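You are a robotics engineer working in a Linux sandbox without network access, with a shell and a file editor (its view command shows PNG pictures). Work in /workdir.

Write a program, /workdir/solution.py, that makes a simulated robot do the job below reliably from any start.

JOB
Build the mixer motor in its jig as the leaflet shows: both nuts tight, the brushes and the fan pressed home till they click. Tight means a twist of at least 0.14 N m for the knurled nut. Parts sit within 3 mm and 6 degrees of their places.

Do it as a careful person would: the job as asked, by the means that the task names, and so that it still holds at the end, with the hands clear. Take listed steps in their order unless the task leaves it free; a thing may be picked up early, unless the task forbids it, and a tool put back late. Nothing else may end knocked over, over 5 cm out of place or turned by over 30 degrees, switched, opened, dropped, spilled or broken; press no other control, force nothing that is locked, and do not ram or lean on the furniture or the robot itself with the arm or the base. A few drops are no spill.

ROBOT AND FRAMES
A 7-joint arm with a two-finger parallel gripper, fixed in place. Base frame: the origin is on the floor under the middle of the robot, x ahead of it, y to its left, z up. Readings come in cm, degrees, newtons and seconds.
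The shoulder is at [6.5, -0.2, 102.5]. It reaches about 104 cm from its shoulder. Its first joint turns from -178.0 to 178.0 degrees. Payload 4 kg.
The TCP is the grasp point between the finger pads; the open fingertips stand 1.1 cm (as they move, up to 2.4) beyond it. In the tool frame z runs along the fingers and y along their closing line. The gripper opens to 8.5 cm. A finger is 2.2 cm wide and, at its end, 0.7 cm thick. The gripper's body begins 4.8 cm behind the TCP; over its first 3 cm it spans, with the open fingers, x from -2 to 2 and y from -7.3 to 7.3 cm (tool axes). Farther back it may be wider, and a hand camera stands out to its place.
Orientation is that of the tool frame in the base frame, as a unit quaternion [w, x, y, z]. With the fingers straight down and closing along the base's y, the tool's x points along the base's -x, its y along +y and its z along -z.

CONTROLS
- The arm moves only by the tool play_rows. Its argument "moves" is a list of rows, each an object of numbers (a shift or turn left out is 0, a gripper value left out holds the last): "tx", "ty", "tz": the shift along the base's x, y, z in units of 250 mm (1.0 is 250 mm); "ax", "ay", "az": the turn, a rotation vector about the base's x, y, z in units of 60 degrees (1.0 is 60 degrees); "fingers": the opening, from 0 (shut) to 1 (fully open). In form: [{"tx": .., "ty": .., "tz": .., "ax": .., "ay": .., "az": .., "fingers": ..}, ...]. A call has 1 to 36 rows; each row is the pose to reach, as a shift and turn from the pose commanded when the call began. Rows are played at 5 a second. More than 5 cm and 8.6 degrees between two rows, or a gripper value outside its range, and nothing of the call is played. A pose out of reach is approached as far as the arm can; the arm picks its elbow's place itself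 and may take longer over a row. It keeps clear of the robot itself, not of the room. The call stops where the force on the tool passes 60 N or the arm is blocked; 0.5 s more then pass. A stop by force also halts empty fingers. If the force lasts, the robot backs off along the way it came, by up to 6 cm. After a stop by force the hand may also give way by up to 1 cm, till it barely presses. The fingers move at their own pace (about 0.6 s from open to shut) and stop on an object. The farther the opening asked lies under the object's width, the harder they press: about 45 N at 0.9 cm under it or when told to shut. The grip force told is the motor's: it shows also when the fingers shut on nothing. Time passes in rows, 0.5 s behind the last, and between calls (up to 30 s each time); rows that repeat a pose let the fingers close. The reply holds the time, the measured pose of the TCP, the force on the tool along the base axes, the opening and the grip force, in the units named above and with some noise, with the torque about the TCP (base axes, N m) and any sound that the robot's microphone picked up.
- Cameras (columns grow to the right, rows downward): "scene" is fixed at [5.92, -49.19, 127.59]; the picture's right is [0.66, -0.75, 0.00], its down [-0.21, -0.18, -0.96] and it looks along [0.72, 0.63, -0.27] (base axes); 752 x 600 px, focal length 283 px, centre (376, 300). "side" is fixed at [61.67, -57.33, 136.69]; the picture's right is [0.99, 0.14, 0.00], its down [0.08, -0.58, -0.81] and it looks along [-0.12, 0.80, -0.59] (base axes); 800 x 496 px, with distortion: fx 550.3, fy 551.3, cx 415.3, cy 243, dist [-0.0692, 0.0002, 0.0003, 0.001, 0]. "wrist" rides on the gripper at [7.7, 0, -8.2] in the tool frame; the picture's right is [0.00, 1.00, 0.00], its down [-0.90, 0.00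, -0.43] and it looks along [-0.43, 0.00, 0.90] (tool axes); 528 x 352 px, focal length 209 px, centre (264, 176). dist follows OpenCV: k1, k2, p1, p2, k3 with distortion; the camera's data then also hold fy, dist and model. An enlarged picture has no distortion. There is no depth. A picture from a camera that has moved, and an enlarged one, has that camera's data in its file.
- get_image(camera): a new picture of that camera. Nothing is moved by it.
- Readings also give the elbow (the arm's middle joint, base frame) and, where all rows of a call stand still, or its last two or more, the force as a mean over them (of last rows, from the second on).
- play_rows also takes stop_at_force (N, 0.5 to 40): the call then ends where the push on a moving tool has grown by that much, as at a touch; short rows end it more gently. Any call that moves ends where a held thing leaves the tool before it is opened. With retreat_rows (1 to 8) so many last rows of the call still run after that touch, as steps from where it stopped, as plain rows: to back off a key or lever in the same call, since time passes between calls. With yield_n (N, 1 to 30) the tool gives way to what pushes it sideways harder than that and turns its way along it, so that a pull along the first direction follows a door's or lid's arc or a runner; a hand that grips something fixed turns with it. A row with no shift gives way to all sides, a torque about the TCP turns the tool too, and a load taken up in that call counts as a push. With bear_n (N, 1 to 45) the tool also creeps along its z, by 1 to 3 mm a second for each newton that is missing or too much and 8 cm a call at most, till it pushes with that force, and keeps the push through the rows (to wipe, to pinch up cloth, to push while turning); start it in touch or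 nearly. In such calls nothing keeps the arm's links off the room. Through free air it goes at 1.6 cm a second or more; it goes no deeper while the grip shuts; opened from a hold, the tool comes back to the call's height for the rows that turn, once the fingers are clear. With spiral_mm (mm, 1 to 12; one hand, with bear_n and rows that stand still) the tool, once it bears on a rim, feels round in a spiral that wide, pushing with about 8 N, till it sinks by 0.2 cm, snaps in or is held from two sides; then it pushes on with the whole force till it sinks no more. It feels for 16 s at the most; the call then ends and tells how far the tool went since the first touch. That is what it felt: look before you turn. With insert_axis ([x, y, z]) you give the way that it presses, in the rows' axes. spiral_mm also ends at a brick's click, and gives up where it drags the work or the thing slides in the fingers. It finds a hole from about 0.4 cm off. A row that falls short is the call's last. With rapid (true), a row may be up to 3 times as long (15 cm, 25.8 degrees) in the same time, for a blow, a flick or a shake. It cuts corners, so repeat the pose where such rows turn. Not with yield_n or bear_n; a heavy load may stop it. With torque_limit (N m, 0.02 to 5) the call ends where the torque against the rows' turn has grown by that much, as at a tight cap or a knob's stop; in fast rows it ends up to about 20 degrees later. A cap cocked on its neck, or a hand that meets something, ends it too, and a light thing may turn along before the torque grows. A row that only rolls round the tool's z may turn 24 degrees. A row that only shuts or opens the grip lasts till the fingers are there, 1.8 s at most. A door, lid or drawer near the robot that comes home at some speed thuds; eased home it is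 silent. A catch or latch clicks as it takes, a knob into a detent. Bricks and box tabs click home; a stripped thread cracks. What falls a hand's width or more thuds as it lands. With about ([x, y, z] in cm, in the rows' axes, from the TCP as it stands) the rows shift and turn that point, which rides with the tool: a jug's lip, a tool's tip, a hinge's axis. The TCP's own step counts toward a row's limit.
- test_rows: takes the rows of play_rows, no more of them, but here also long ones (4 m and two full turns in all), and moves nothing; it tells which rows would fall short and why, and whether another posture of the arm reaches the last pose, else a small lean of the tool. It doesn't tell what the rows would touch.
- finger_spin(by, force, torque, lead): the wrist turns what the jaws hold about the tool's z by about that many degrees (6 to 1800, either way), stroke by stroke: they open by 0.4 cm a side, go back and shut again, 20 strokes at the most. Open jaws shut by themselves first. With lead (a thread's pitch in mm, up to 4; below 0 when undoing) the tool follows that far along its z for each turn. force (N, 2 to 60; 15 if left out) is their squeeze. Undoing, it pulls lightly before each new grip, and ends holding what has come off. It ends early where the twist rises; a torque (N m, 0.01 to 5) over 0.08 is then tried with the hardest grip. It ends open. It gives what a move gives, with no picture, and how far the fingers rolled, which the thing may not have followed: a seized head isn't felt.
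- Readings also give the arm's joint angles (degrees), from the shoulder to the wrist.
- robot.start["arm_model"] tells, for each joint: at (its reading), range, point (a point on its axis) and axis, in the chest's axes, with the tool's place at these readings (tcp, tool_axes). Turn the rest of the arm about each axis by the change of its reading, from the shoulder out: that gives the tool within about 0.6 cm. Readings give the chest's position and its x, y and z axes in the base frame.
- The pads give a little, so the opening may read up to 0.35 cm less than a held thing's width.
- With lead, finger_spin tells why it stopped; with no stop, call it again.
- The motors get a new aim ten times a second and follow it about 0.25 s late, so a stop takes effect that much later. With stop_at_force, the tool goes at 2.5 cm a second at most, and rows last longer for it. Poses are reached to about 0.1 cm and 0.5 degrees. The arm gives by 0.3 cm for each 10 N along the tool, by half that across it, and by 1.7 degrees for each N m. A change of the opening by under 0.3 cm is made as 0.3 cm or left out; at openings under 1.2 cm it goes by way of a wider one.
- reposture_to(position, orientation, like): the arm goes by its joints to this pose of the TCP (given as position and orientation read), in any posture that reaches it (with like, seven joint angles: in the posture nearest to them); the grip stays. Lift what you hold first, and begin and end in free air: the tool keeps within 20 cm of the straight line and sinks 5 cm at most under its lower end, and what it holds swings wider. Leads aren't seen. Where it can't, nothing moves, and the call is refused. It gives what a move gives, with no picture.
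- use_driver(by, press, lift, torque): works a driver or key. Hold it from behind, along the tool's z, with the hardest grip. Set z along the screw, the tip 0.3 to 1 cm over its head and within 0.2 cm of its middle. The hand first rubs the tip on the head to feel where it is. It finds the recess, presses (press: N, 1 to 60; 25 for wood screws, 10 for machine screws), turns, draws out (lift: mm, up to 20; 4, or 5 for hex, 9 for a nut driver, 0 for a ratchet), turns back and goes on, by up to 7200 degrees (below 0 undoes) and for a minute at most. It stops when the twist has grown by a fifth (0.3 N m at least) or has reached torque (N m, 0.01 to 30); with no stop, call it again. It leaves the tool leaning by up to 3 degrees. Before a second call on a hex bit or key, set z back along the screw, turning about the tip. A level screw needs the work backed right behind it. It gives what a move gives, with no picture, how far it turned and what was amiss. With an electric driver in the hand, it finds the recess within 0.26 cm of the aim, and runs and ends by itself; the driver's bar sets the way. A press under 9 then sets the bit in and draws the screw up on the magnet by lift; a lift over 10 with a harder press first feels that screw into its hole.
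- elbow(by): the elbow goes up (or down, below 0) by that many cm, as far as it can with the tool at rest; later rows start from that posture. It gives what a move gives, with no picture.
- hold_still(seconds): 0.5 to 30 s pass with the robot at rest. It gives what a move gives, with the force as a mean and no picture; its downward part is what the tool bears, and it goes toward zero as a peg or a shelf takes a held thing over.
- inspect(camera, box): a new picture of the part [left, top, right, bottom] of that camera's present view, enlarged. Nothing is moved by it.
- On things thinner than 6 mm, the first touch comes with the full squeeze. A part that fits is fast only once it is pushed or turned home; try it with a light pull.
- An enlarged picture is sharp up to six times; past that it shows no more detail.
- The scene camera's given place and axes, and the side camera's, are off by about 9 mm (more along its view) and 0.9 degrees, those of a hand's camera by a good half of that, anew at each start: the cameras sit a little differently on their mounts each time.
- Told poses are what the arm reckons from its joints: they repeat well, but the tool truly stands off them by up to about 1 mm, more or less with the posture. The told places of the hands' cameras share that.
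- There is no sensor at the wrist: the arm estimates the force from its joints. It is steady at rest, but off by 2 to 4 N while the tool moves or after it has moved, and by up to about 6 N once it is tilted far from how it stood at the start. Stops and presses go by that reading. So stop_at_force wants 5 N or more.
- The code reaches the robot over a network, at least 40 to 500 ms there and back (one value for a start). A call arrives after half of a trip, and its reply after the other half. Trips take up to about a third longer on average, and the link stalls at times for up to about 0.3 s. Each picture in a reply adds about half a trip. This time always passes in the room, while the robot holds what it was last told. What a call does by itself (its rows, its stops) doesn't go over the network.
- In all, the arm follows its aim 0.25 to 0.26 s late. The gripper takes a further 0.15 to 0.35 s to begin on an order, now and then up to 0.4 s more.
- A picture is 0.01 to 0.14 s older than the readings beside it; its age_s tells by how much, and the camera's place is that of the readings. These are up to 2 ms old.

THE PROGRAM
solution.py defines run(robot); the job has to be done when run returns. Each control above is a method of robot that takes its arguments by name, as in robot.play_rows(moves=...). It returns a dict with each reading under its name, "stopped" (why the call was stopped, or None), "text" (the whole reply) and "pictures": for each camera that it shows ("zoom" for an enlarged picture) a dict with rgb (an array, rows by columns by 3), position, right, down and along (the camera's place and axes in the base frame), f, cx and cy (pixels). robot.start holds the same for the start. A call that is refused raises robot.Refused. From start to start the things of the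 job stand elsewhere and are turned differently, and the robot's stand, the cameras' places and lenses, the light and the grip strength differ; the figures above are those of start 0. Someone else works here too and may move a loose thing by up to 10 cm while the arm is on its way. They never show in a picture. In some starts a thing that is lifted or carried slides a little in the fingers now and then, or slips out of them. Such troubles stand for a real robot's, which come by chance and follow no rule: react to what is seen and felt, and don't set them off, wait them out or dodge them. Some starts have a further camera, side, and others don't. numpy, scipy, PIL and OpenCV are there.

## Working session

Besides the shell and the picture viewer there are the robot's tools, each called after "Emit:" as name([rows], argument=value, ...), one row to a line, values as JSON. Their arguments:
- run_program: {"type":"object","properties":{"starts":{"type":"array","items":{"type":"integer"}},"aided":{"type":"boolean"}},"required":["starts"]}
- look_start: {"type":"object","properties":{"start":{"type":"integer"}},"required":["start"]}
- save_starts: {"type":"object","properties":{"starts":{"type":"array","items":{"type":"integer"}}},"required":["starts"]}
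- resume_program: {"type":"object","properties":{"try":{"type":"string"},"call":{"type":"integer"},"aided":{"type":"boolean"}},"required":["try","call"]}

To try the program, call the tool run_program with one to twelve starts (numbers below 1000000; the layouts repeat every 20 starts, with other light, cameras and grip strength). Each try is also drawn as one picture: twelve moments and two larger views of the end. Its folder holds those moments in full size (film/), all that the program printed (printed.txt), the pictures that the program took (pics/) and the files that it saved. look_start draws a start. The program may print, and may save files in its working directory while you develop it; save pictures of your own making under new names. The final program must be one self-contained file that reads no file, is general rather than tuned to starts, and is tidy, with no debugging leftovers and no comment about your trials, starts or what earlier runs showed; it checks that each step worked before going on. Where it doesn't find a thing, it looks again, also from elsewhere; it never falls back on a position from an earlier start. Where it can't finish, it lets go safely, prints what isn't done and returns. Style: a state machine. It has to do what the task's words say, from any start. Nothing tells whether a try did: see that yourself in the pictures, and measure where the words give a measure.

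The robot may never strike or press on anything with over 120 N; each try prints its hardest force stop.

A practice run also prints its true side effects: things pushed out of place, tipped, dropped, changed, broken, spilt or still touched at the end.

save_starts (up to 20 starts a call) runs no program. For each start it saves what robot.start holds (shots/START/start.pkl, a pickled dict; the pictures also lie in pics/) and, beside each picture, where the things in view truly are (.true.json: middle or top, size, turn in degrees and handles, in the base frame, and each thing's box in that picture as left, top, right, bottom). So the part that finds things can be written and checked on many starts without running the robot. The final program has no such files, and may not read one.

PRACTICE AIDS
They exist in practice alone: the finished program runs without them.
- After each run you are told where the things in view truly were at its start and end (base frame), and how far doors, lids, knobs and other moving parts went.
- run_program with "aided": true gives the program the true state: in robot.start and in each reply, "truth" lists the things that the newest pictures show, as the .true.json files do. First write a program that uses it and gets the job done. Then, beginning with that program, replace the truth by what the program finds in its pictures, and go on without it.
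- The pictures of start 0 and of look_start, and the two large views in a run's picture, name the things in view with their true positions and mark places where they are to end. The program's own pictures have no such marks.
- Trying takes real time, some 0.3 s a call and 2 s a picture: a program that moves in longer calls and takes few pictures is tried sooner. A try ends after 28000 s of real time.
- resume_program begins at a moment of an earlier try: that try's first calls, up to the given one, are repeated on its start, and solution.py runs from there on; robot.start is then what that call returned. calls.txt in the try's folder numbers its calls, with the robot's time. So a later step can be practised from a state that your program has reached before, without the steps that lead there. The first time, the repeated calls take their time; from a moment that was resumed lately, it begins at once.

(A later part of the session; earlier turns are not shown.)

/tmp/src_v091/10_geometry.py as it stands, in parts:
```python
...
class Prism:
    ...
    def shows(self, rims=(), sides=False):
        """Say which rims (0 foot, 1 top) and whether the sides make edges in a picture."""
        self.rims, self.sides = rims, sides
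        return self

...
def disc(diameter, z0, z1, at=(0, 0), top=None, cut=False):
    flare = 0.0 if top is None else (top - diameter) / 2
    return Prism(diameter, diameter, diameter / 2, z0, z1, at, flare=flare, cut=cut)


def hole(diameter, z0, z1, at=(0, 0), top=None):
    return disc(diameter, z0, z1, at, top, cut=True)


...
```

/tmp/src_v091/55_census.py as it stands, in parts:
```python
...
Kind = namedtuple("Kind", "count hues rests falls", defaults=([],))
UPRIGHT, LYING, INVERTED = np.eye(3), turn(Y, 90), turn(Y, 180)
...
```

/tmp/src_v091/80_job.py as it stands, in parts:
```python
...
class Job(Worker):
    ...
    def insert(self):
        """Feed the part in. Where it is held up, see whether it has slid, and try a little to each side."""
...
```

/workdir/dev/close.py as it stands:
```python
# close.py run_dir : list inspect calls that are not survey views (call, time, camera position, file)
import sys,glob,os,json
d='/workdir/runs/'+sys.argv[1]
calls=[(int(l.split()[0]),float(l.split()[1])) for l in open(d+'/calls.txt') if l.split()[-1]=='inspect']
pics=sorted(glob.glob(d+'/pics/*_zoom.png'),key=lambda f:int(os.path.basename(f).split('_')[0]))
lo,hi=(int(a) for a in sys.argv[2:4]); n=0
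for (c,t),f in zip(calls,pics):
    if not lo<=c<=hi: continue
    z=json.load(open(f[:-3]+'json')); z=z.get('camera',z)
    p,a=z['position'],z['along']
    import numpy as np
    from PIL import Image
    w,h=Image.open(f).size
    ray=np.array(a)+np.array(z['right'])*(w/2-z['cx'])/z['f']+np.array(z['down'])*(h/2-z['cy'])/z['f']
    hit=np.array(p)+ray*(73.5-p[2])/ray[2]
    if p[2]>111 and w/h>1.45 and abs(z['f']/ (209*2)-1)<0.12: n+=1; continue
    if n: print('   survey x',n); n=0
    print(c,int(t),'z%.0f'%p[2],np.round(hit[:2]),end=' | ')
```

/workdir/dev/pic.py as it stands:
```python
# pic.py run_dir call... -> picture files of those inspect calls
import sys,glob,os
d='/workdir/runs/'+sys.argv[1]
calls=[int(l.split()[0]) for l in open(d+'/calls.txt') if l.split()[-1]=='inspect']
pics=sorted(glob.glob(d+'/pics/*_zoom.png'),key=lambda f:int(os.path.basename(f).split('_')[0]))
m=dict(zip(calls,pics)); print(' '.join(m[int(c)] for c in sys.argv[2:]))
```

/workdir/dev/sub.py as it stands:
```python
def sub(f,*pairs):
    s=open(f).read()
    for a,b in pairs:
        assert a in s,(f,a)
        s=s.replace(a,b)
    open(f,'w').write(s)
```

```bash
cd /workdir && python dev/mont.py /tmp/m1.png 4 0.55 $(python dev/pic.py 091_start417 186 188 193 195 255 257 373 375 1043 1045 314 316); cat src/55_census.py; cat src/22_models.py
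```

```text
# ---------------------------------------------------------------- finding the things on the bench

# How many there are of a kind, its hues, the attitudes in which it rests, and those in which it may lie
# after a fall; each attitude with the turn about the vertical after which it looks the same (0: any turn).
Kind = namedtuple("Kind", "count hues rests falls", defaults=([],))
UPRIGHT, LYING, INVERTED = np.eye(3), turn(Y, 90), turn(Y, 180)
KINDS = {
    "board": Kind(1, ("wood",), [(UPRIGHT, 360)]),
    "block": Kind(1, ("brown",), [(UPRIGHT, 90)]),
    "armature": Kind(1, ("dark", "copper", "pale", "wood"), [(LYING, 360)]),
    "field coil": Kind(1, ("dark", "copper", "pale"), [(UPRIGHT, 180)],
                       [(turn(X, 90) @ turn(Z, roll), 180) for roll in (0, 33, -33)]),
    "lower bracket": Kind(1, ("pale",), [(UPRIGHT, 180)], [(turn(X, 98.3), 360), (turn(Y, 92.4), 360)]),
    "upper bracket": Kind(1, ("pale",), [(UPRIGHT, 180)], [(turn(Y, 32.9), 360), (turn(X, 90), 360), (INVERTED, 180)]),
    "air baffle": Kind(1, ("pale",), [(UPRIGHT, 180)], [(INVERTED, 180)]),
    "fan": Kind(1, ("pale",), [(UPRIGHT, 30)], [(INVERTED, 30)]),
    "brush": Kind(2, ("red",), [(UPRIGHT, 360)], [(turn(Y, -90), 90)]),
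    "bearing": Kind(2, ("pale", "dark"), [(UPRIGHT, 0)]),
    "nut": Kind(2, ("pale",), [(UPRIGHT, 0)], [(INVERTED, 0), (LYING, 360), (turn(Y, 64), 360)]),
    "sleeve": Kind(2, ("dark",), [(UPRIGHT, 0), (LYING, 180)]),
}
ROUND = ("bearing", "armature", "sleeve", "nut")
PIVOTS = {"brush": (-0.85, 0, 0.7), "armature": (0, 0, 7.3)}      # the middle of what shows best, if not of the whole


def at_rest(solid, rotation, point):
    """The pose in which a solid, turned so, has its middle over the point and its foot at the point's height."""
    lowest = (solid.skin @ rotation[2]).min() - solid.cell / 2
    return pose(np.r_[point[:2] - rotation[:2] @ solid.middle, point[2] - lowest], rotation)


def ups(kind, attitudes, near):
    """A thing's own directions that may point up in these attitudes; of a round thing, those nearest to `near`."""
    alike = range(0, 360, KINDS[kind].rests[0][1] or 360)
    return [turn(Z, yaw) @ attitude[2] for attitude, _ in attitudes
            for yaw in ([heading(near) - heading(attitude[2])] if kind in ROUND else alike)]


def either_end(kind, placed):
    """The pose and, for a thing whose ends are alike, its reverse; but neither with its top downward."""
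    if kind not in ("sleeve", "field coil"):
        return [placed]
    return [one for one in (placed, placed @ shift(z=SOLIDS[kind].high[2]) @ spin(X, 180)) if one[2, 2] > -0.15]


def likely_turns(kind, placed):
    """The pose, and those that a thing of this kind is easily mistaken in."""
    yaws = {"brush": range(0, 360, 30), "armature": (0, 180), "board": (0, 180), "fan": (0, 10, 20)}.get(kind, (0,))
    return [nudged(placed, (0, 0, 0, 0, 0, yaw), PIVOTS.get(kind, (0, 0, 0))) for yaw in yaws]


def other_rests(bench, kind, placed):
    """All the poses in which a thing of this kind could rest where this one is."""
    solid, poses = SOLIDS[kind], []
    pivot = PIVOTS.get(kind, solid.middle)
    point = carry(placed, pivot)
    for attitude, period in KINDS[kind].rests + KINDS[kind].falls:
        for yaw in np.arange(0, period or 1, 15 if kind == "sleeve" else np.clip(90 / solid.size, 10, 30)):
            flat = at_rest(solid, turn(Z, yaw) @ attitude, np.r_[point[:2], bench.support(point, kind)])
            poses.append(pose((point - carry(flat, pivot)) * (1, 1, 0)) @ flat)
    return poses


def likelihood(bench, kind, placed, views, screens):
    """How far a fit is to be trusted: less where it is mostly hidden, sunk into its support or inside another thing."""
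    solid, skin = SOLIDS[kind], carry(placed, SOLIDS[kind].skin)
    shown, whole = (sum(len(view.visible(solid, placed, others)) for view in views) for others in (screens, ()))
    sunk = bench.support(carry(placed, solid.middle), kind) - skin[:, 2].min()
    inside = max((other.covers(carry(inv(at), skin)).mean() for other, at in screens), default=0)
    return min(1.0, 1.5 * shown / max(whole, 1)) * (0.75 if sunk > 0.8 else 1) * (1 - 0.7 * ramp(inside, 0.3, 0.45))


class Chart:
    """What some views show of the bench, laid out on a grid."""

    def __init__(self, bench, views, centre, reach, cell=0.4):
        self.bench, self.views, self.cell = bench, views, cell
        across = np.arange(-reach, reach + cell / 2, cell)
        grid = np.meshgrid(centre[0] + across, centre[1] + across, [bench.height], indexing="ij")
        self.points = np.stack(grid, -1)[:, :, 0]
        self.open = [np.ones(view.rgb.shape[:2], np.float32) for view in views]
        self.ground = [hue_map(view, "table", "wood") for view in views]

    def blank(self, thing):
        """Count the pixels of a known thing as telling nothing about others."""
        for view, pixels in zip(self.views, self.open):
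            pixels[silhouette(view, thing.solid, thing.pose, 0.15)] = 0

    def keep_to(self, outline):
        """Count the pixels beyond the table's edge as telling nothing."""
        for view, pixels in zip(self.views, self.open):
            grid = np.stack(np.meshgrid(np.arange(2, view.size[0], 4), np.arange(2, view.size[1], 4)), -1)
            points = on_plane(view, grid.reshape(-1, 2), self.bench.height)
            inside = inset(outline, points).reshape(grid.shape[:2]) > 0.4
            pixels *= cv2.resize(inside.astype(np.float32), tuple(view.size), interpolation=cv2.INTER_NEAREST)

    def gather(self, maps, points):
        """The mean of the views' maps at these points, and how many views show each."""
        total, count = np.zeros(points.shape[:2], np.float32), np.zeros(points.shape[:2], np.float32)
        for view, values, pixels in zip(self.views, maps, self.open):
            frame = inv(view.camera).astype(np.float32)
            grid = view.pixels(points.astype(np.float32) @ frame[:3, :3].T + frame[:3, 3]).astype(np.float32)
            total += cv2.remap(values * pixels, grid, None, cv2.INTER_LINEAR)
            count += cv2.remap(pixels, grid, None, cv2.INTER_LINEAR)
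        return total / np.maximum(count, 0.3), count

    def hue(self, *hues):
        return self.gather([hue_map(view, *hues) for view in self.views], self.points)

    def bareness(self, thing):
        """How much of bare table or wood the views show where this thing would be; where they show nothing, some."""
        value, count = self.gather(self.ground, (thing.skin + thing.centre)[None] / 2)
        return float(np.where(count > 0.5, value, 0.6).mean())

    def changes(self, earlier, kind):
        """Poses at which something of this kind's size stands out, where the earlier chart had bare table or wood."""
        solid, layers = SOLIDS[kind], []
        floor = np.dstack([self.points[..., :2], self.bench.support(self.points)])
        for height in (0.8, 2.0, 3.5):
            (now, count), (then, known) = (chart.gather(chart.ground, floor + height * Z) for chart in (self, earlier))
            change = (np.where(known > 0.5, then, 0.6) - now) * np.minimum(count / 1.5, 1)
            layers.append(cv2.GaussianBlur(change, (0, 0), min(solid.size, 5) / 4 / self.cell))
        change = np.max(layers, 0)
        peaks = (change > 0.2) & (change == maximum_filter(change, 2 * int(solid.size / self.cell) + 3))
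        return [pose(point - PIVOTS.get(kind, solid.middle)) for point in floor[peaks][np.argsort(-change[peaks])[:4]]]

    def stencil(self, kind, rotation):
        """The top of a thing and a rim round it, in cells: for each, its height (or -1)."""
        solid = SOLIDS[kind]
        skin = solid.skin[solid.skin[:, 0] < 0] if kind == "brush" else solid.skin
        points = carry(at_rest(solid, rotation, np.zeros(3)), skin)
        points = points[points[:, 2] < 8]
        half = int(np.abs(points[:, :2]).max() / self.cell) + 5
        cells = np.round(points[:, :2] / self.cell).astype(int) + half
        top = np.full((2 * half + 1,) * 2, -1, np.float32)
        np.maximum.at(top, tuple(cells.T), points[:, 2])
        top = cv2.morphologyEx(top, cv2.MORPH_CLOSE, np.ones((3, 3) if solid.step > 0.2 else (1, 1)))
        away, nearest = distance_transform_edt(top < 0, return_indices=True)
        return top, np.where((away > 1.1) & (away < 3.1), top[tuple(nearest)], -1)

    def proposals(self, kind, attitudes, most):
        """Poses at which the kind's hues fill its outline and stop at its rim, the likeliest first."""
        solid, maps = SOLIDS[kind], [hue_map(view, *KINDS[kind].hues) for view in self.views]
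        floor = self.points.copy()
        if solid.size < 4:
            floor[..., 2] = self.bench.support(self.points, kind)
        layers, found, allowed = {}, [], inset(self.bench.outline, self.points) > 0
        for rest, period in attitudes:
            best, turns = np.full(allowed.shape, -1.0), np.zeros(allowed.shape)
            for yaw in np.arange(0, period or 1, np.clip(50 / solid.size, 4, 30)):
                means = []
                for heights in self.stencil(kind, turn(Z, yaw) @ rest):
                    levels, total, weight = np.round(heights / 0.8), 0, 0
                    for level in np.unique(levels[heights >= 0]):
                        if level not in layers:
                            value, count = self.gather(maps, floor + 0.8 * level * Z)
                            seen = np.minimum(count / 1.5, 1)
                            layers[level] = np.dstack([value * seen, seen])
                        kernel = ((levels == level) & (heights >= 0)).astype(np.float32) / (heights >= 0).sum()
                        sums = cv2.filter2D(layers[level], -1, kernel, borderType=cv2.BORDER_CONSTANT)
                        total, weight = total + sums[..., 0], weight + sums[..., 1]
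                    means.append(total / np.maximum(weight, 0.6))
                score = np.where(allowed, means[0] - 0.7 * means[1], -1)
                turns[score > best] = yaw
                best = np.maximum(best, score)
            peaks = np.argwhere((best > 0.12) & (best == maximum_filter(best, 2 * int(solid.size / 2 / self.cell) + 3)))
            found += [(best[i, j], at_rest(solid, turn(Z, turns[i, j]) @ rest, floor[i, j]), period) for i, j in peaks]
        return sorted(found, key=lambda f: -f[0])[:most]

    def confirm(self, kind, guesses, turning, *ignored):
        """Fit guesses at one spot to the edges in the views that show it best. Returns a pose and how well it fits."""
        solid = SOLIDS[kind]
        middle = carry(guesses[0], solid.middle)
        points = carry(guesses[0], solid.skin[::max(1, len(solid.skin) // 60)])
        views = sorted(self.views, key=lambda view: (between(view.camera[:3, 3] - middle, Z) / 90
                                                     - view.holds(view.project(points)).mean()))[:4]
        screens = self.bench.screens(middle, *ignored)
        grain, step = max(0.2, solid.size / 45), np.clip(25 / solid.size, 2, 10)
        yaws = (-step, 0, step) if turning else (0,)
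        tried = [search(solid, guess, views, 5 * grain, grain, yaws, 2 * grain, screens) for guess in guesses]
        placed, score = max(tried, key=lambda pair: pair[1])
        return placed, score * likelihood(self.bench, kind, placed, views, screens)


def inset(outline, points):
    """How far points lie inside a convex outline."""
    sides = np.roll(outline, -1, 0) - outline
    normals = sides[:, ::-1] * (-1, 1) / np.linalg.norm(sides, axis=1, keepdims=True)
    normals *= np.sign(((outline.mean(0) - outline) * normals).sum(1))[:, None]
    depth = np.full(points.shape[:-1], np.inf)
    for corner, normal in zip(outline, normals):
        depth = np.minimum(depth, (points[..., :2] - corner) @ normal)
    return depth


def table_outline(chart):
    blue, count = chart.hue("table")
    cells = cv2.morphologyEx(((blue > 0.8) & (count > 0.9)).astype(np.uint8), cv2.MORPH_OPEN, np.ones((7, 7)))
    return cv2.convexHull(np.vstack([chart.bench.outline, chart.points[cells > 0][:, :2]]).astype(np.float32))[:, 0]


def find_leaflet(chart, viewer):
    """The leaflet stands on its long edge and faces the viewer: table before its foot, paper behind."""
    (blue, count), (paper, _) = chart.hue("table"), chart.hue("pale")
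    seen = np.minimum(count, 1)
    ahead = chart.points - viewer
    cells = np.arange(-round(26 / chart.cell), round(26 / chart.cell) + 1) * chart.cell
    offsets = np.stack(np.meshgrid(cells, cells, [0.0], indexing="ij"), -1)[:, :, 0]
    best = (0.0, None)
    for yaw in range(0, 360, 3):
        x, y, _ = np.moveaxis(offsets @ turn(Z, yaw), -1, 0)
        sheet = (np.abs(x) < 21) & (y > 0) & (y < 3)
        around = (np.abs(x) < 25) & (np.abs(y) < 3) & ~sheet
        score = sum(cv2.filter2D(hue * seen, -1, (zone / zone.sum()).astype(np.float32), borderType=cv2.BORDER_CONSTANT)
                    for hue, zone in ((paper - blue, sheet), (blue - paper, around)))
        score[ahead @ turn(Z, yaw)[:, 1] < 0.5 * np.hypot(ahead[..., 0], ahead[..., 1])] = 0
        if score.max() > best[0]:
            best = (score.max(), pose(chart.points.reshape(-1, 3)[score.argmax()], turn(Z, yaw) @ turn(X, 62.5)))
    note("leaflet", score=best[0])
    return [Thing("leaflet", best[1])] if best[0] > 1.05 else []


def overlaps(thing, other):
    """Whether two things would have to fill the same space."""
    small, big = sorted((thing, other), key=lambda one: one.solid.size)
    if big.kind not in ("jig", "board") and np.linalg.norm(thing.centre - other.centre) < 0.6 * small.solid.size + 0.3:
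        return True
    return big.solid.covers(carry(inv(big.pose), small.skin)).mean() > 0.35


def census(chart, wanted, earlier):
    """Find the wanted kinds (a list, with repeats) and put them on the bench.

    With an `earlier` chart they are also sought as they lie after a fall, and most of all where it was bare then.
    """
    bench, wanted = chart.bench, list(wanted)
    chart.keep_to(bench.outline)
    for thing in bench.things:
        if thing.kind not in ("jig", "board"):
            chart.blank(thing)
    small = [kind for kind in KINDS if KINDS[kind].count == 2]
    for kinds in [[kind] for kind in KINDS if kind not in small] + [small]:
        found = []
        for kind in set(kinds) & set(wanted):
            groups = [KINDS[kind].rests] + [[attitude] for attitude in KINDS[kind].falls if earlier]
            spots = [(hue, likely_turns(kind, guess), period > 0) for group in groups
                     for hue, guess, period in chart.proposals(kind, group, 30 if kind in small else 4)]
            if earlier:
                spots += [(0.2, other_rests(bench, kind, guess), False) for guess in chart.changes(earlier, kind)]
            for hue, guesses, turning in spots:
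                placed, edge = chart.confirm(kind, guesses, turning)
                thing = Thing(kind, placed)
                change = max(0.0, earlier.bareness(thing) - chart.bareness(thing)) if earlier else 0.0
                refuted = sum(other.kind == kind and overlaps(thing, other) for other in bench.mirages)
                found.append((edge + 0.3 * hue + 0.4 * change - 0.2 * refuted, thing))
        found.sort(key=lambda pair: -pair[0])
        note("census", kinds=kinds, found=found)
        for score, thing in found:
            if score > 0.36 and thing.kind in wanted and not any(overlaps(thing, other) for other in bench.things):
                wanted.remove(thing.kind)
                bench.things.append(thing)
                if thing.kind != "board":
                    chart.blank(thing)


def still_there(chart, thing):
    placed, score = chart.confirm(thing.kind, likely_turns(thing.kind, thing.pose), False, thing)
    return score > 0.22 and np.linalg.norm(carry(placed, thing.solid.middle) - thing.centre) < 1.0


def settled(bench, kind, placed):
    """The nearest pose in which the thing rests on its support alone, and by how many cm it differs."""
    solid, options = SOLIDS[kind], []
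    middle = carry(placed, solid.middle)
    foot = np.r_[middle[:2], bench.support(middle, kind)]
    for up in ups(kind, KINDS[kind].rests + KINDS[kind].falls, placed[2, :3]):
        flat = at_rest(solid, swing(placed[:3, :3] @ up, Z) @ placed[:3, :3], foot)
        options.append((flat, farthest(solid, flat, placed)))
    return min(options, key=lambda pair: pair[1])


def rests_well(kind, rotation):
    return any(between(up, rotation[2, :3]) < 2 for up in ups(kind, KINDS[kind].rests, rotation[2, :3]))


def fit_closely(bench, thing, views):
    """Fit a loose thing to close views. Returns its pose, the share of its contour found, and if it rests well."""
    kind, solid, screens = thing.kind, thing.solid, bench.screens(thing.centre, thing)
    rough = max(0.14, solid.size / 40)

    def best_of(guesses, keep, best=(None, -1.0)):
        reach, floor = max(1.15, 6 * rough), bench.height - 0.25
        tried = [search(solid, guess, views, reach, rough, (0,), 5 * rough, screens, floor) for guess in guesses]
        for guess, _ in sorted(tried, key=lambda pair: -pair[1])[:keep]:
            placed, share = refine(solid, guess, views, (0.4, 0.4, 0.4, 6, 6, 5), 0.3, screens)
            share *= likelihood(bench, kind, placed, views, screens)
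            best = max(best, (placed, share), key=lambda pair: pair[1])
        return best

    def doubtful(placed, share):
        skin = carry(placed, solid.skin)
        return share < 0.4 or settled(bench, kind, placed)[1] > 0.3 or (bench.support(skin) - skin[:, 2]).max() > 0.3

    best = best_of(likely_turns(kind, thing.pose), 2)
    if doubtful(*best) or kind in ("nut", "sleeve", "brush"):
        best = best_of(other_rests(bench, kind, thing.pose), 3, best)
    tilts = [turn(Z, yaw) @ X * size for size in (0.5, 1) for yaw in range(0, 360, 45)]
    for turns in (tilts, lattice(1, 1, 1) * 0.35, lattice(1, 1, 1) * 0.2):
        if doubtful(*best) and (turns is tilts or best[1] > 0.22):
            guesses = [nudged(best[0], np.r_[0, 0, 0, one * min(24, 110 / solid.size)], solid.middle) for one in turns]
            best = best_of(guesses, 4, best)
    placed, share = max(either_end(kind, best[0]), key=lambda one: one[:3, 2] @ thing.pose[:3, 2]), best[1]
    flat, off = settled(bench, kind, placed)
    note("free fit", share=share, off=off)
    if off < 0.45:
        flat, flat_share = refine(solid, flat, views, (0.3, 0.3, 0.003, 0.02, 0.02, 3), 0.2, screens)
        if off < 0.3 or flat_share > share - 0.06:
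            return flat, flat_share * likelihood(bench, kind, flat, views, screens), rests_well(kind, flat)
    return placed, share, False


# ---------------------------------------------------------------- the things
# Each stands on z = 0 of its own frame; x runs from stud to stud.

STUD_X = 3.9
STUDS = ((STUD_X, 0), (-STUD_X, 0))
PEGS = [(x, 3.5) for x in (-6, 0, 6)]
FEET = [(a * 3.6, b * 1.6) for a in (1, -1) for b in (1, -1)]


def seat(z):
    """A bearing's seat on a plate whose top is at z."""
    return [disc(2.86, z, z + 0.4), hole(2.26, z, z + 0.32).shows((0,)), hole(2.26, z + 0.32, z + 0.4, top=2.42),
            hole(1.2, z - 0.6, z)]


SHAPES = {
    "jig": [Prism(15, 10, 0.02, 0, 1.8)]
           + [p for at in FEET for p in (hole(1.06, 1.0, 1.8, at).shows(), hole(1.06, 1.72, 1.8, at, top=1.22))]
           + [disc(0.8, 1.8, 1.83, (a * 6.5, b * 3.95)) for a in (1, -1) for b in (1, -1)],
    "board": [Prism(20, 12, 0.02, 0, 0.8)] + [disc(0.55, 0.8, 1.4, (x, -2.5)) for x in (-7.5, -2.5, 2.5, 7.5)]
             + [p for at in PEGS for p in (disc(1.4, 0.8, 1.4, at), disc(0.55, 1.4, 2.0, at))],
    "leaflet": [Prism(42, 29.7, 0.02, -0.2, 0, (0, 14.85))],
    "block": [Prism(8, 8, 0.02, 0, 2.4), hole(0.88, 0.6, 2.4).shows(), hole(0.88, 2.32, 2.4, top=1.04)],
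    "lower bracket": [Prism(9.62, 5.02, 0.8, 1.12, 1.7)] + seat(1.7) + [disc(1.0, 0, 1.12, at) for at in FEET]
                     + [p for at in STUDS for p in (disc(1.2, 1.7, 5.0, at),
                                                    disc(0.58, 5.0, 16.6, at).shows((0,), True),
                                                    disc(0.58, 16.6, 16.7, at, top=0.4).shows((1,)))],
    "bearing": [disc(2.2, 0, 0.7), hole(1.9, 0.66, 0.7).shows((1,)), disc(1.2, 0.6, 0.7), hole(0.84, 0, 0.7)],
    "air baffle": [disc(6.1, 0, 1.7), Prism(9.2, 1.6, 0.75, 1.42, 1.7), hole(5.5, 0.3, 1.7), hole(3.9, 0, 0.3)]
                  + [hole(0.7, 1.42, 1.7, at) for at in STUDS],
    "field coil": [disc(5.7, 1.0, 6.2), Prism(9.18, 1.34, 0.66, 1.0, 6.2)]
                  + [Prism(4, 0.5, 0.02, 0.9, 6.3, (0, y), cut=True) for y in (3, -3)]
                  + [p.shows() for z0, z1 in ((0, 1.0), (6.2, 7.2))
                     for p in (disc(5.3, z0, z1), Prism(6, 1.5, 0.02, z0, z1, cut=True))]
                  + [hole(3.9, 0, 7.2).shows(), hole(3.9, 6.12, 6.2).shows((1,))]
                  + [p for at in STUDS for p in (hole(0.66, 0, 7, at).shows(), hole(0.66, 6.12, 6.2, at, top=0.82))],
    "armature": [disc(0.78, 0, 16.2), disc(0.6, 16.2, 17.6).shows((0,), True),
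                 disc(0.6, 17.6, 17.7, top=0.44).shows((1,)), disc(1.04, 1.9, 3.4, top=1.66),
                 disc(1.8, 3.4, 3.8, top=2.7).shows(), disc(2.7, 3.8, 4.6, top=3.3).shows(), disc(3.57, 4.6, 10),
                 disc(3.3, 10, 10.8, top=2.8).shows(), disc(2.8, 10.8, 11.3, top=1.9).shows(),
                 disc(2.38, 11.33, 13.5), disc(1.12, 13.5, 14.62, top=0.95)],
    "sleeve": [disc(1.2, 0, 4.2), hole(0.66, 0, 4.2).shows(), hole(0.66, 4.12, 4.2, top=0.82).shows((1,)),
               hole(0.82, 0, 0.08, top=0.66).shows((0,))],
    "upper bracket": [Prism(9.42, 2.5, 0.8, 2.5, 3.1), Prism(2.2, 6.4, 0.3, 2.5, 3.1)] + seat(3.1)
                     + [Prism(1.68, 1.7, 0.02, 0, 2.5, (0, y)) for y in (2.35, -2.35)]
                     + [hole(0.7, 2.5, 3.1, at) for at in STUDS],
    "nut": [disc(1.3, 0, 0.7), disc(1.88, 0.7, 1.6), hole(0.65, 0, 1.6)],
    "brush": [Prism(1.6, 1.4, 0.1, 0, 1.4, (-0.82, 0)), Prism(1.62, 0.6, 0.02, 0.42, 0.98, (0.89, 0))],
    "fan": [disc(5, 0.05, 0.24), disc(1.6, 0, 1.6)]
           + [Prism(4.96, 0.14, 0.02, 0.24, 1.22, angle=a).shows((1,)) for a in range(0, 180, 30)]
           + [hole(0.64, 0, 1.6)],
}
COARSE = {"jig": 0.25, "board": 0.25, "block": 0.25, "leaflet": 0.6}
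SOLIDS = {name: Solid(prisms, COARSE.get(name, 0.12)) for name, prisms in SHAPES.items()}
```

View /tmp/m1.png

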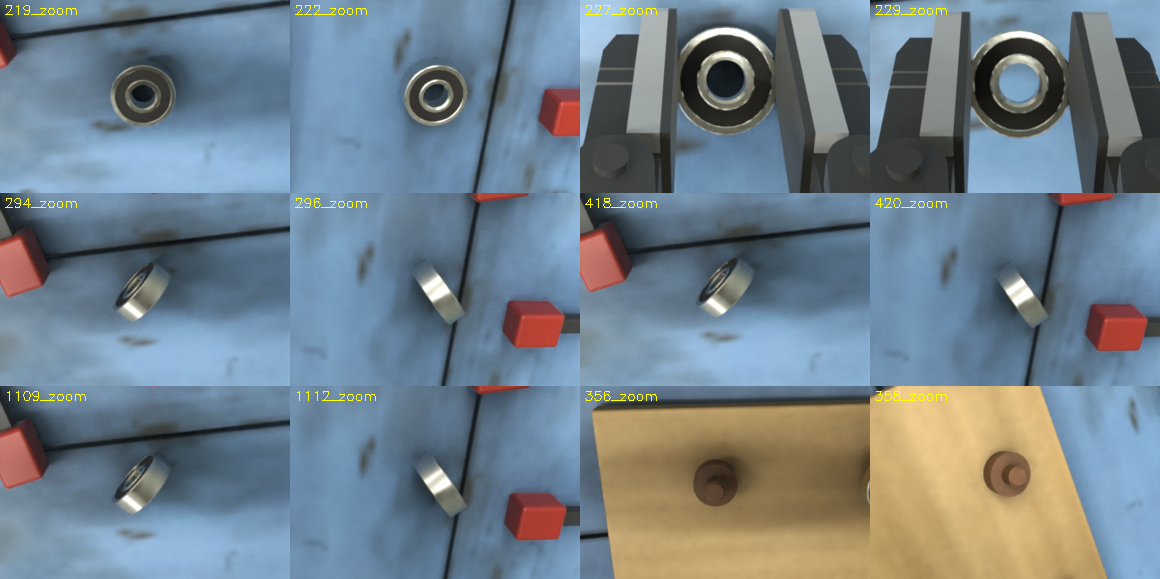

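```bash
cd /workdir && sed -n '/^class Prism/,$p' src/10_geometry.py | head -150; python dev/close.py 091_start419 130 1400 | sed 's/ z[0-9]* / /g; s/\. /,/g; s/\.\]/]/g'
```

```text
class Prism:
    """A rectangle with rounded corners, raised from z0 to z1 while it widens by `flare`."""

    def __init__(self, length, width, radius, z0, z1, at=(0, 0), angle=0, flare=0.0, cut=False):
        self.half, self.radius = np.array([length, width]) / 2, radius
        self.z0, self.z1, self.flare, self.cut = z0, z1, flare, cut
        self.at, self.axes = np.array(at, float), turn(Z, angle)[:2, :2]
        self.rims, self.sides = (0, 1), not cut

    def shows(self, rims=(), sides=False):
        """Say which rims (0 foot, 1 top) and whether the sides make edges in a picture."""
        self.rims, self.sides = rims, sides
        return self

    def covers(self, points):
        q = np.abs((points[..., :2] - self.at) @ self.axes) - self.half + self.radius
        qx, qy = q[..., 0], q[..., 1]
        gap = np.hypot(np.maximum(qx, 0), np.maximum(qy, 0)) + np.minimum(np.maximum(qx, qy), 0)
        t = (points[..., 2] - self.z0) / (self.z1 - self.z0)
        return (t >= 0) & (t <= 1) & (gap < self.radius + self.flare * t)

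    def outline(self, step):
        """Points round the foot, and their outward normals."""
        core, points, normals = self.half - self.radius, [], []
        corners = np.array([(1, 1), (-1, 1), (-1, -1), (1, -1), (1, 1)]) * core
        for i in range(4):
            count = math.ceil(self.radius * math.pi / 2 / step)
            for a in (i + (np.arange(count) + 0.5) / count) * math.pi / 2:
                normals.append((math.cos(a), math.sin(a)))
                points.append(corners[i] + self.radius * np.array(normals[-1]))
            side = (math.cos((i + 1) * math.pi / 2), math.sin((i + 1) * math.pi / 2))
            count = round(np.linalg.norm(corners[i + 1] - corners[i]) / step)
            for t in (np.arange(count) + 0.5) / max(count, 1):
                normals.append(side)
                points.append(corners[i] * (1 - t) + corners[i + 1] * t + self.radius * np.array(side))
        return np.array(points) @ self.axes.T + self.at, np.array(normals) @ self.axes.T


def disc(diameter, z0, z1, at=(0, 0), top=None, cut=False):
    flare = 0.0 if top is None else (top - diameter) / 2
    return Prism(diameter, diameter, diameter / 2, z0, z1, at, flare=flare, cut=cut)


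def hole(diameter, z0, z1, at=(0, 0), top=None):
    return disc(diameter, z0, z1, at, top, cut=True)


class Solid:
    """Prisms added and cut in order; it knows its creases, its skin and what it hides."""
    CELL = 0.05

    def __init__(self, prisms, step=0.15):
        self.prisms, self.step = prisms, step
        rims = [np.c_[p + n * prism.flare * t, np.full(len(p), z)]
                for prism in prisms if not prism.cut for p, n in [prism.outline(0.1)]
                for t, z in ((0, prism.z0), (1, prism.z1))]
        self.low, self.high = np.vstack(rims).min(0), np.vstack(rims).max(0)
        self.middle = (self.low + self.high) / 2
        self.size = np.linalg.norm(self.high - self.low) / 2
        self.cell = max(self.CELL, (np.prod(self.high - self.low) / 3e6) ** (1 / 3))
        axes = [np.arange(a + self.cell / 2, b, self.cell) for a, b in zip(self.low, self.high)]
        plane = np.stack(np.meshgrid(axes[0], axes[1], [0.0], indexing="ij"), -1)[:, :, 0]
        self.grid = np.stack([self.covers(plane + Z * z, z) for z in axes[2]], -1)
        self.creases = self.find_creases()
        self.walls = [(prism, *prism.outline(min(0.05, prism.radius / 3)))
                      for prism in prisms if prism.z1 - prism.z0 > 0.25 and prism.sides]
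        self.skin = self.find_skin(max(0.3, 1.6 * step))
        self.zone = None

    def covers(self, points, level=None):
        inside = np.zeros(points.shape[:-1], bool)
        for prism in self.prisms:
            if level is None or prism.z0 <= level <= prism.z1:
                part = prism.covers(points)
                inside = inside & ~part if prism.cut else inside | part
        return inside

    def find_creases(self):
        """Rim points at which the surface folds: their places, tangents and outward directions."""
        angles = (np.arange(24) + 0.5) * math.pi / 12
        found = []
        for prism in self.prisms:
            p, n = prism.outline(self.step)
            n3 = np.c_[n, np.zeros(len(n))]
            ring = np.cos(angles)[:, None, None] * n3 + np.sin(angles)[:, None, None] * Z
            for t in prism.rims:
                points = np.c_[p + n * prism.flare * t, np.full(len(p), (prism.z0, prism.z1)[t])]
                inside = self.covers(points + 0.015 * ring)
                share = inside.mean(0)
                keep = (share > 0.1) & (share < 0.9) & (np.abs(share - 0.5) > 0.07)
                outward = (ring * ~inside[..., None]).sum(0)[keep]
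                outward /= np.linalg.norm(outward, axis=1, keepdims=True)
                found.append(np.hstack([points[keep], np.cross(Z, n3[keep]), outward]))
        found = np.vstack(found)
        twins = cKDTree(found[:, :3]).query_pairs(self.step / 4, output_type="ndarray")
        return np.delete(found, twins[:, 1], 0)

    def find_skin(self, step):
        padded = np.pad(self.grid, 1)
        core = padded.copy()
        for axis in range(3):
            core &= np.roll(padded, 1, axis) & np.roll(padded, -1, axis)
        points = (np.argwhere(padded & ~core) - 0.5) * self.cell + self.low
        points = points[np.argsort(-np.linalg.norm(points - self.middle, axis=1), kind="stable")]
        cells = np.floor(points / step).astype(int) @ np.array([1, 1 << 10, 1 << 20])
        return points[np.unique(cells, return_index=True)[1]]

    def contours(self, eye):
        """The creases and the walls' outlines, as seen from this point in the solid's frame."""
        found = [self.creases]
        for prism, p, n in self.walls:
            height = prism.z1 - prism.z0
            facing = ((eye[:2] - p) * n).sum(1) - prism.flare / height * (eye[2] - prism.z0)
            count = math.ceil(height / self.step)
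            t = ((np.arange(count) + 0.5) / count)[:, None]
            for i in np.flatnonzero(facing * np.roll(facing, 1) < 0):
                share = facing[i] / (facing[i] - facing[i - 1])
                outward = np.r_[unit(n[i] + (n[i - 1] - n[i]) * share), 0]
                run = outward * prism.flare + Z * height
                points = np.r_[p[i] + (p[i - 1] - p[i]) * share, prism.z0] + t * run
                found.append(np.hstack([points, np.tile(np.r_[unit(run), outward], (count, 1))]))
        lines = np.vstack(found[1:] + [np.zeros((0, 9))])
        bare = self.covers(lines[:, :3] - 0.03 * lines[:, 6:]) & ~self.covers(lines[:, :3] + 0.03 * lines[:, 6:])
        edges = np.vstack([self.creases, lines[bare]])
        return edges if self.zone is None else edges[self.zone(edges[:, :3])]

    def within(self, zone):
        """The same solid, showing only the contour points that pass this test."""
        part = copy.copy(self)
        part.zone = zone
        return part

    def hides(self, points, eye):
        """Which points the solid hides from the eye (all in the solid's frame)."""
        rays = eye - points
        length = np.linalg.norm(rays, axis=1)
        rays /= length[:, None]
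        enter, leave = ray_span(points, rays, self.low, self.high)
        enter, leave = np.maximum(enter, 0), np.minimum(leave, length)
        hidden, crossing = np.zeros(len(points), bool), np.flatnonzero(enter < leave)
        if len(crossing):
            t = np.arange(0, (leave - enter)[crossing].max(), 2 * self.cell, dtype=np.float32)
            first = (points + rays * enter[:, None] - self.low)[crossing] / self.cell
            cells = (first.astype(np.float32)[:, None]
                     + (rays[crossing] / self.cell).astype(np.float32)[:, None] * t[:, None]).astype(np.int32)
            cells = np.clip(cells, 0, np.array(self.grid.shape) - 1)
            solid = self.grid[cells[..., 0], cells[..., 1], cells[..., 2]]
            hidden[crossing] = (solid & (t < (leave - enter)[crossing, None])).any(1)
        return hidden

134 240 [42,41] | 179 290 [42,42] | 181 295 [41,41] | 183 298 [12,65] | 185 302 [12,64] | 187 306 [12,65] | 193 314 [12,65] | 195 316 [11,62] | 198 328 [53,33] | 199 329 [48,37] | 203 333 [52,33] | 210 350 [42,40] | 212 357 [42,45] | 215 364 [26,53] | 217 369 [28,52] | 219 374 [26,53] | 225 381 [25,52] | 227 383 [22,51] | 230 399 [55,31] | 231 400 [47,38] | 235 404 [54,32] | 245 429 [42,39] | 247 432 [47,43] | 249 435 [53,50] | 251 440 [54,49] | 253 443 [67,40] | 255 448 [67,39] | 257 457 [54,49] | 261 463 [53,50] | 263 465 [41,61] |    survey x 28
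326 580 [63,54] | 328 585 [62,53] | 330 620 [63,54] | 333 624 [64,54] | 335 626 [63,54] | 336 628 [63,54] | 340 633 [64,55] | 345 641 [63,53] | 347 646 [63,52] | 349 681 [62,52] | 352 686 [63,54] | 354 689 [64,55] | 356 708 [35,57] | 360 713 [34,57] | 366 724 [35,57] | 368 729 [33,57] | 370 737 [35,57] | 376 744 [34,57] | 378 746 [21,61] | 381 765 [48,45] | 382 766 [42,42] | 386 770 [48,45] | 394 794 [42,41] | 398 820 [42,49] | 400 823 [33,42] | 402 830 [34,41] | 404 838 [33,41] | 408 844 [33,41] | 410 846 [32,38] | 412 858 [42,27] | 413 858 [43,32] | 418 863 [42,28] | 425 878 [42,32] | 427 882 [46,41] | 429 885 [45,22] | 431 890 [47,22] | 433 896 [45,22] | 436 901 [45,21] | 438 903 [42,20] | 441 920 [44,29] | 442 920 [42,36] | 449 926 [44,30] | 456 941 [42,41] | 458 947 [32,40] | 460 952 [69,12] | 462 955 [69,12] | 464 958 [69,12] | 467 963 [68,12] | 469 965 [65,13] |    survey x 28
531 1068 [51,45] | 533 1073 [50,45] | 536 1091 [51,45] | 538 1119 [50,45] | 542 1125 [50,45] | 544 1127 [47,43] | 546 1135 [33,56] | 550 1140 [34,58] | 555 1147 [34,57] | 557 1150 [34,56] | 559 1157 [35,57] | 561 1182 [33,56] | 565 1187 [33,56] | 567 1189 [34,57] | 570 1200 [-22, 81] | 574 1205 [-1,68] |    survey x 27
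635 1301 [24,54] | 637 1306 [25,54] | 639 1309 [25,54] | 642 1314 [26,53] | 644 1316 [29,52] | 647 1332 [56,29] | 648 1333 [48,37] | 653 1338 [55,31] | 660 1352 [45,38] | 662 1357 [37,44] | 664 1360 [57,28] | 666 1366 [58,27] | 668 1369 [57,27] | 673 1376 [57,27] | 675 1378 [54,25] | 678 1390 [29,29] | 679 1390 [35,34] | 686 1397 [31,30] | 720 1441 [41,41] | 722 1443 [35,34] | 724 1448 [60,35] | 726 1452 [60,35] | 728 1458 [60,35] | 732 1464 [60,35] | 734 1466 [57,33] | 736 1472 [29,44] | 737 1472 [36,42] | 741 1476 [30,43] | 752 1672 [39,42] | 754 1677 [41,29] | 756 1681 [74,38] | 758 1686 [74,39] | 760 1694 [74,38] | 764 1699 [74,39] | 766 1701 [73,38] | 768 1710 [28,54] | 772 1715 [28,55] | 777 1722 [28,55] | 779 1725 [28,55] | 781 1729 [28,55] | 787 1736 [29,56] | 789 1738 [27,53] |    survey x 28
851 1832 [37,53] | 853 1839 [36,53] | 856 1850 [37,53] | 858 1879 [37,53] | 861 1883 [37,53] | 863 1886 [47,54] | 865 1894 [29,56] | 869 1898 [28,55] | 874 1907 [28,55] | 876 1910 [28,55] | 878 1914 [28,55] | 884 1921 [29,55] | 886 1923 [27,53] | 889 1933 [44,30] | 890 1934 [43,36] | 897 1940 [44,31] | 907 2126 [33,47] | 909 2132 [43,40] | 911 2137 [67,40] | 913 2142 [66,40] | 915 2146 [67,40] | 921 2153 [67,40] | 923 2156 [64,39] | 924 2156 [64,39] | 928 2168 [54,54] | 929 2169 [48,48] | 934 2176 [44,45] | 936 2178 [45,45] | 941 2189 [49,33] | 953 2210 [44,40] | 955 2214 [40,46] | 957 2220 [73,31] | 959 2225 [73,31] | 961 2229 [75,28] | 963 2234 [74,28] | 965 2239 [75,28] | 969 2245 [75,28] | 971 2248 [73,29] | 974 2261 [30,53] | 978 2266 [30,54] | 983 2278 [73,31] | 985 2283 [73,31] | 987 2290 [73,31] | 992 2297 [73,31] | 994 2299 [72,30] | 996 2302 [69,14] | 1000 2308 [70,14] | 1005 2316 [70,14] | 1007 2319 [69,14] | 1009 2324 [70,14] | 1012 2329 [70,14] | 1014 2331 [68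,14] | 1015 2331 [68,14] | 1018 2347 [31,30] | 1019 2347 [36,36] | 1025 2355 [41,40] | 1027 2357 [40,39] | 1032 2366 [45,37] | 1044 2389 [45,38] | 1046 2395 [37,44] | 1048 2398 [30,55] | 1050 2403 [31,55] | 1052 2407 [30,55] | 1058 2415 [30,55] | 1060 2417 [30,52] |    survey x 28
1122 2506 [46,52] | 1124 2514 [46,53] | 1127 2525 [46,52] | 1129 2561 [46,53] | 1135 2569 [46,53] | 1137 2571 [64,46] |    survey x 27
1197 2657 [38,55] | 1199 2661 [38,55] | 1201 2666 [38,55] | 1207 2673 [38,55] | 1209 2676 [37,52] | 1211 2686 [46,23] | 1212 2686 [44,33] | 1219 2694 [45,27] | 1237 2718 [42,36] | 1239 2721 [51,46] | 
```

```bash
cd /workdir && cat > /tmp/e8.py <<'EOF'
import sys
sys.path.insert(0, 'dev')
from sub import sub
sub('src/55_census.py',
('''    "bearing": Kind(2, ("pale", "dark"), [(UPRIGHT, 0)]),''', '''    "bearing": Kind(2, ("pale", "dark"), [(UPRIGHT, 0)], [(LYING, 180)]),'''),
('''    if kind not in ("sleeve", "field coil"):''', '''    if kind not in ("bearing", "sleeve", "field coil"):'''),
('''15 if kind == "sleeve" else np.clip''', '''15 if kind in ("bearing", "sleeve") else np.clip'''))
sub('src/22_models.py',
('''    "bearing": [disc(2.2, 0, 0.7), hole(1.9, 0.66, 0.7).shows((1,)), disc(1.2, 0.6, 0.7), hole(0.84, 0, 0.7)],
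''', '''    "bearing": [disc(2.2, 0, 0.7), hole(1.9, 0.66, 0.7).shows((1,)), disc(1.2, 0.6, 0.7),
                hole(1.9, 0, 0.04).shows((0,)), disc(1.2, 0, 0.1), hole(0.84, 0, 0.7)],
'''))
EOF
python /tmp/e8.py; ./mk.sh; cat src/50_survey.py | sed -n '/^def calibrate/,$p'; sed -n 1,40p src/45_world.py; grep -n "def look" -A16 src/40_arm.py | head -50; awk '$4=="inspect"{printf "%s ", $1}' runs/091_start417/calls.txt | cut -c1-300
```

```text
def calibrate(eye, views, jig):
    """Set the camera's mount so that all views agree on the jig. Returns the jig's pose and the misfit."""
    solid = SOLIDS["jig"]
    marks = np.array([(a * 6.5, b * 4, 1.8) for a in (1, -1) for b in (1, -1)] + [(*at, 1.8) for at in FEET])
    seen = []
    for view in views:
        placed, _ = search(solid, jig, [view], 2.4, 0.3, (-2.5, 0, 2.5), 2.1)
        placed, share = refine(solid, placed, [view], (1, 1, 1, 1.5, 1.5, 2), 0.5)
        if share > 0.4:
            seen.append((view, view.project(carry(placed, marks))))
    if len(seen) < 5:
        return jig, math.inf
    sigma = np.array([0.6, 0.6, 0.9, 0.6, 0.6, 0.6, 3, 3, 3, 5])

    def unpack(x):
        return eye.told @ twist(x[:6]), nudged(jig, np.r_[x[6:9], 0, 0, x[9]])

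    def misfits(x):
        mount, placed = unpack(x)
        local = [carry(inv(view.tool @ mount) @ placed, marks) for view, _ in seen]
        return np.concatenate([((view.pixels(p) - pixels) * p[:, 2:] / view.f).ravel()
                               for (view, pixels), p in zip(seen, local)])

    x = least_squares(lambda x: np.r_[misfits(x) / 0.08, x / sigma], np.zeros(10), loss="soft_l1").x
    eye.mount, placed = unpack(x)
    eye.doubt = 0.25
    return placed, float(np.median(np.abs(misfits(x))))


# ---------------------------------------------------------------- what stands on the bench, and ways past it

class Thing:
    def __init__(self, kind, placed):
        self.kind, self.pose = kind, placed
        self.fitted, self.examined, self.cornered, self.flat = False, False, False, True
        self.rolled, self.carbon = False, math.inf      # of a brush: if it lies on its side, and its carbon's width
        self.shifts = self.misses = 0
        self.tried = []         # poses of the tool from which it was to be picked up

    @property
    def solid(self):
        return SOLIDS[self.kind]

    @property
    def skin(self):
        return carry(self.pose, self.solid.skin)

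    @property
    def centre(self):
        return carry(self.pose, self.solid.middle)


class Bench:
    def __init__(self, height):
        self.height, self.outline = height, np.zeros((0, 2))
        self.things, self.mirages = [], []

    def all(self, kind):
        return [thing for thing in self.things if thing.kind == kind]

    def loose(self):
        return [thing for thing in self.things if thing.kind in GRIPS and not thing.fitted]

    def support(self, points, kind=None):
        """The height of the table, jig or board at these points, or of a peg that this kind would sit on."""
        height = np.full(points.shape[:-1], float(self.height))
        for thing in self.all("jig") + self.all("board"):
187:    def look(self, box):
188-        picture = self.listen(self.robot.inspect(camera="wrist", box=[int(round(b)) for b in box]))["pictures"]["zoom"]
189-        camera = camera_pose(picture)
190-        return View(picture, camera @ inv(self.eye.told), self.opening, self.eye)
191-
192:    def look_at(self, points, margin=0.6):
193-        """An enlarged picture that takes in these points."""
194-        height, width = self.lens["rgb"].shape[:2]
195-        local = carry(inv(self.tool @ self.eye.mount), points)
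196-        depth = np.maximum(local[:, 2:], 3.0)
197-        pixels = local[:, :2] / depth * self.lens["f"] + (self.lens["cx"], self.lens["cy"])
198-        pixels = np.clip(pixels, 0, (width, height))
199-        rim = margin * self.lens["f"] / depth.min()
200-        share = np.clip(((np.ptp(pixels, axis=0) + 2 * rim) / (width, height)).max(), 1 / 6, 0.9)
201-        size = share * np.array([width, height])
202-        corner = np.clip((pixels.min(0) + pixels.max(0) - size) / 2, 0, (width, height) - size)
203-        return self.look(np.r_[corner, corner + size])
4 6 8 10 12 14 16 18 20 22 24 26 28 30 32 34 36 38 40 42 44 46 48 50 52 54 56 58 61 64 67 70 73 76 78 81 83 85 87 90 92 94 95 102 109 111 113 115 117 123 125 130 132 134 136 138 140 142 144 146 148 150 152 154 156 158 160 162 164 166 168 170 172 174 176 178 180 182 184 186 188 190 193 195 200 202 20
```

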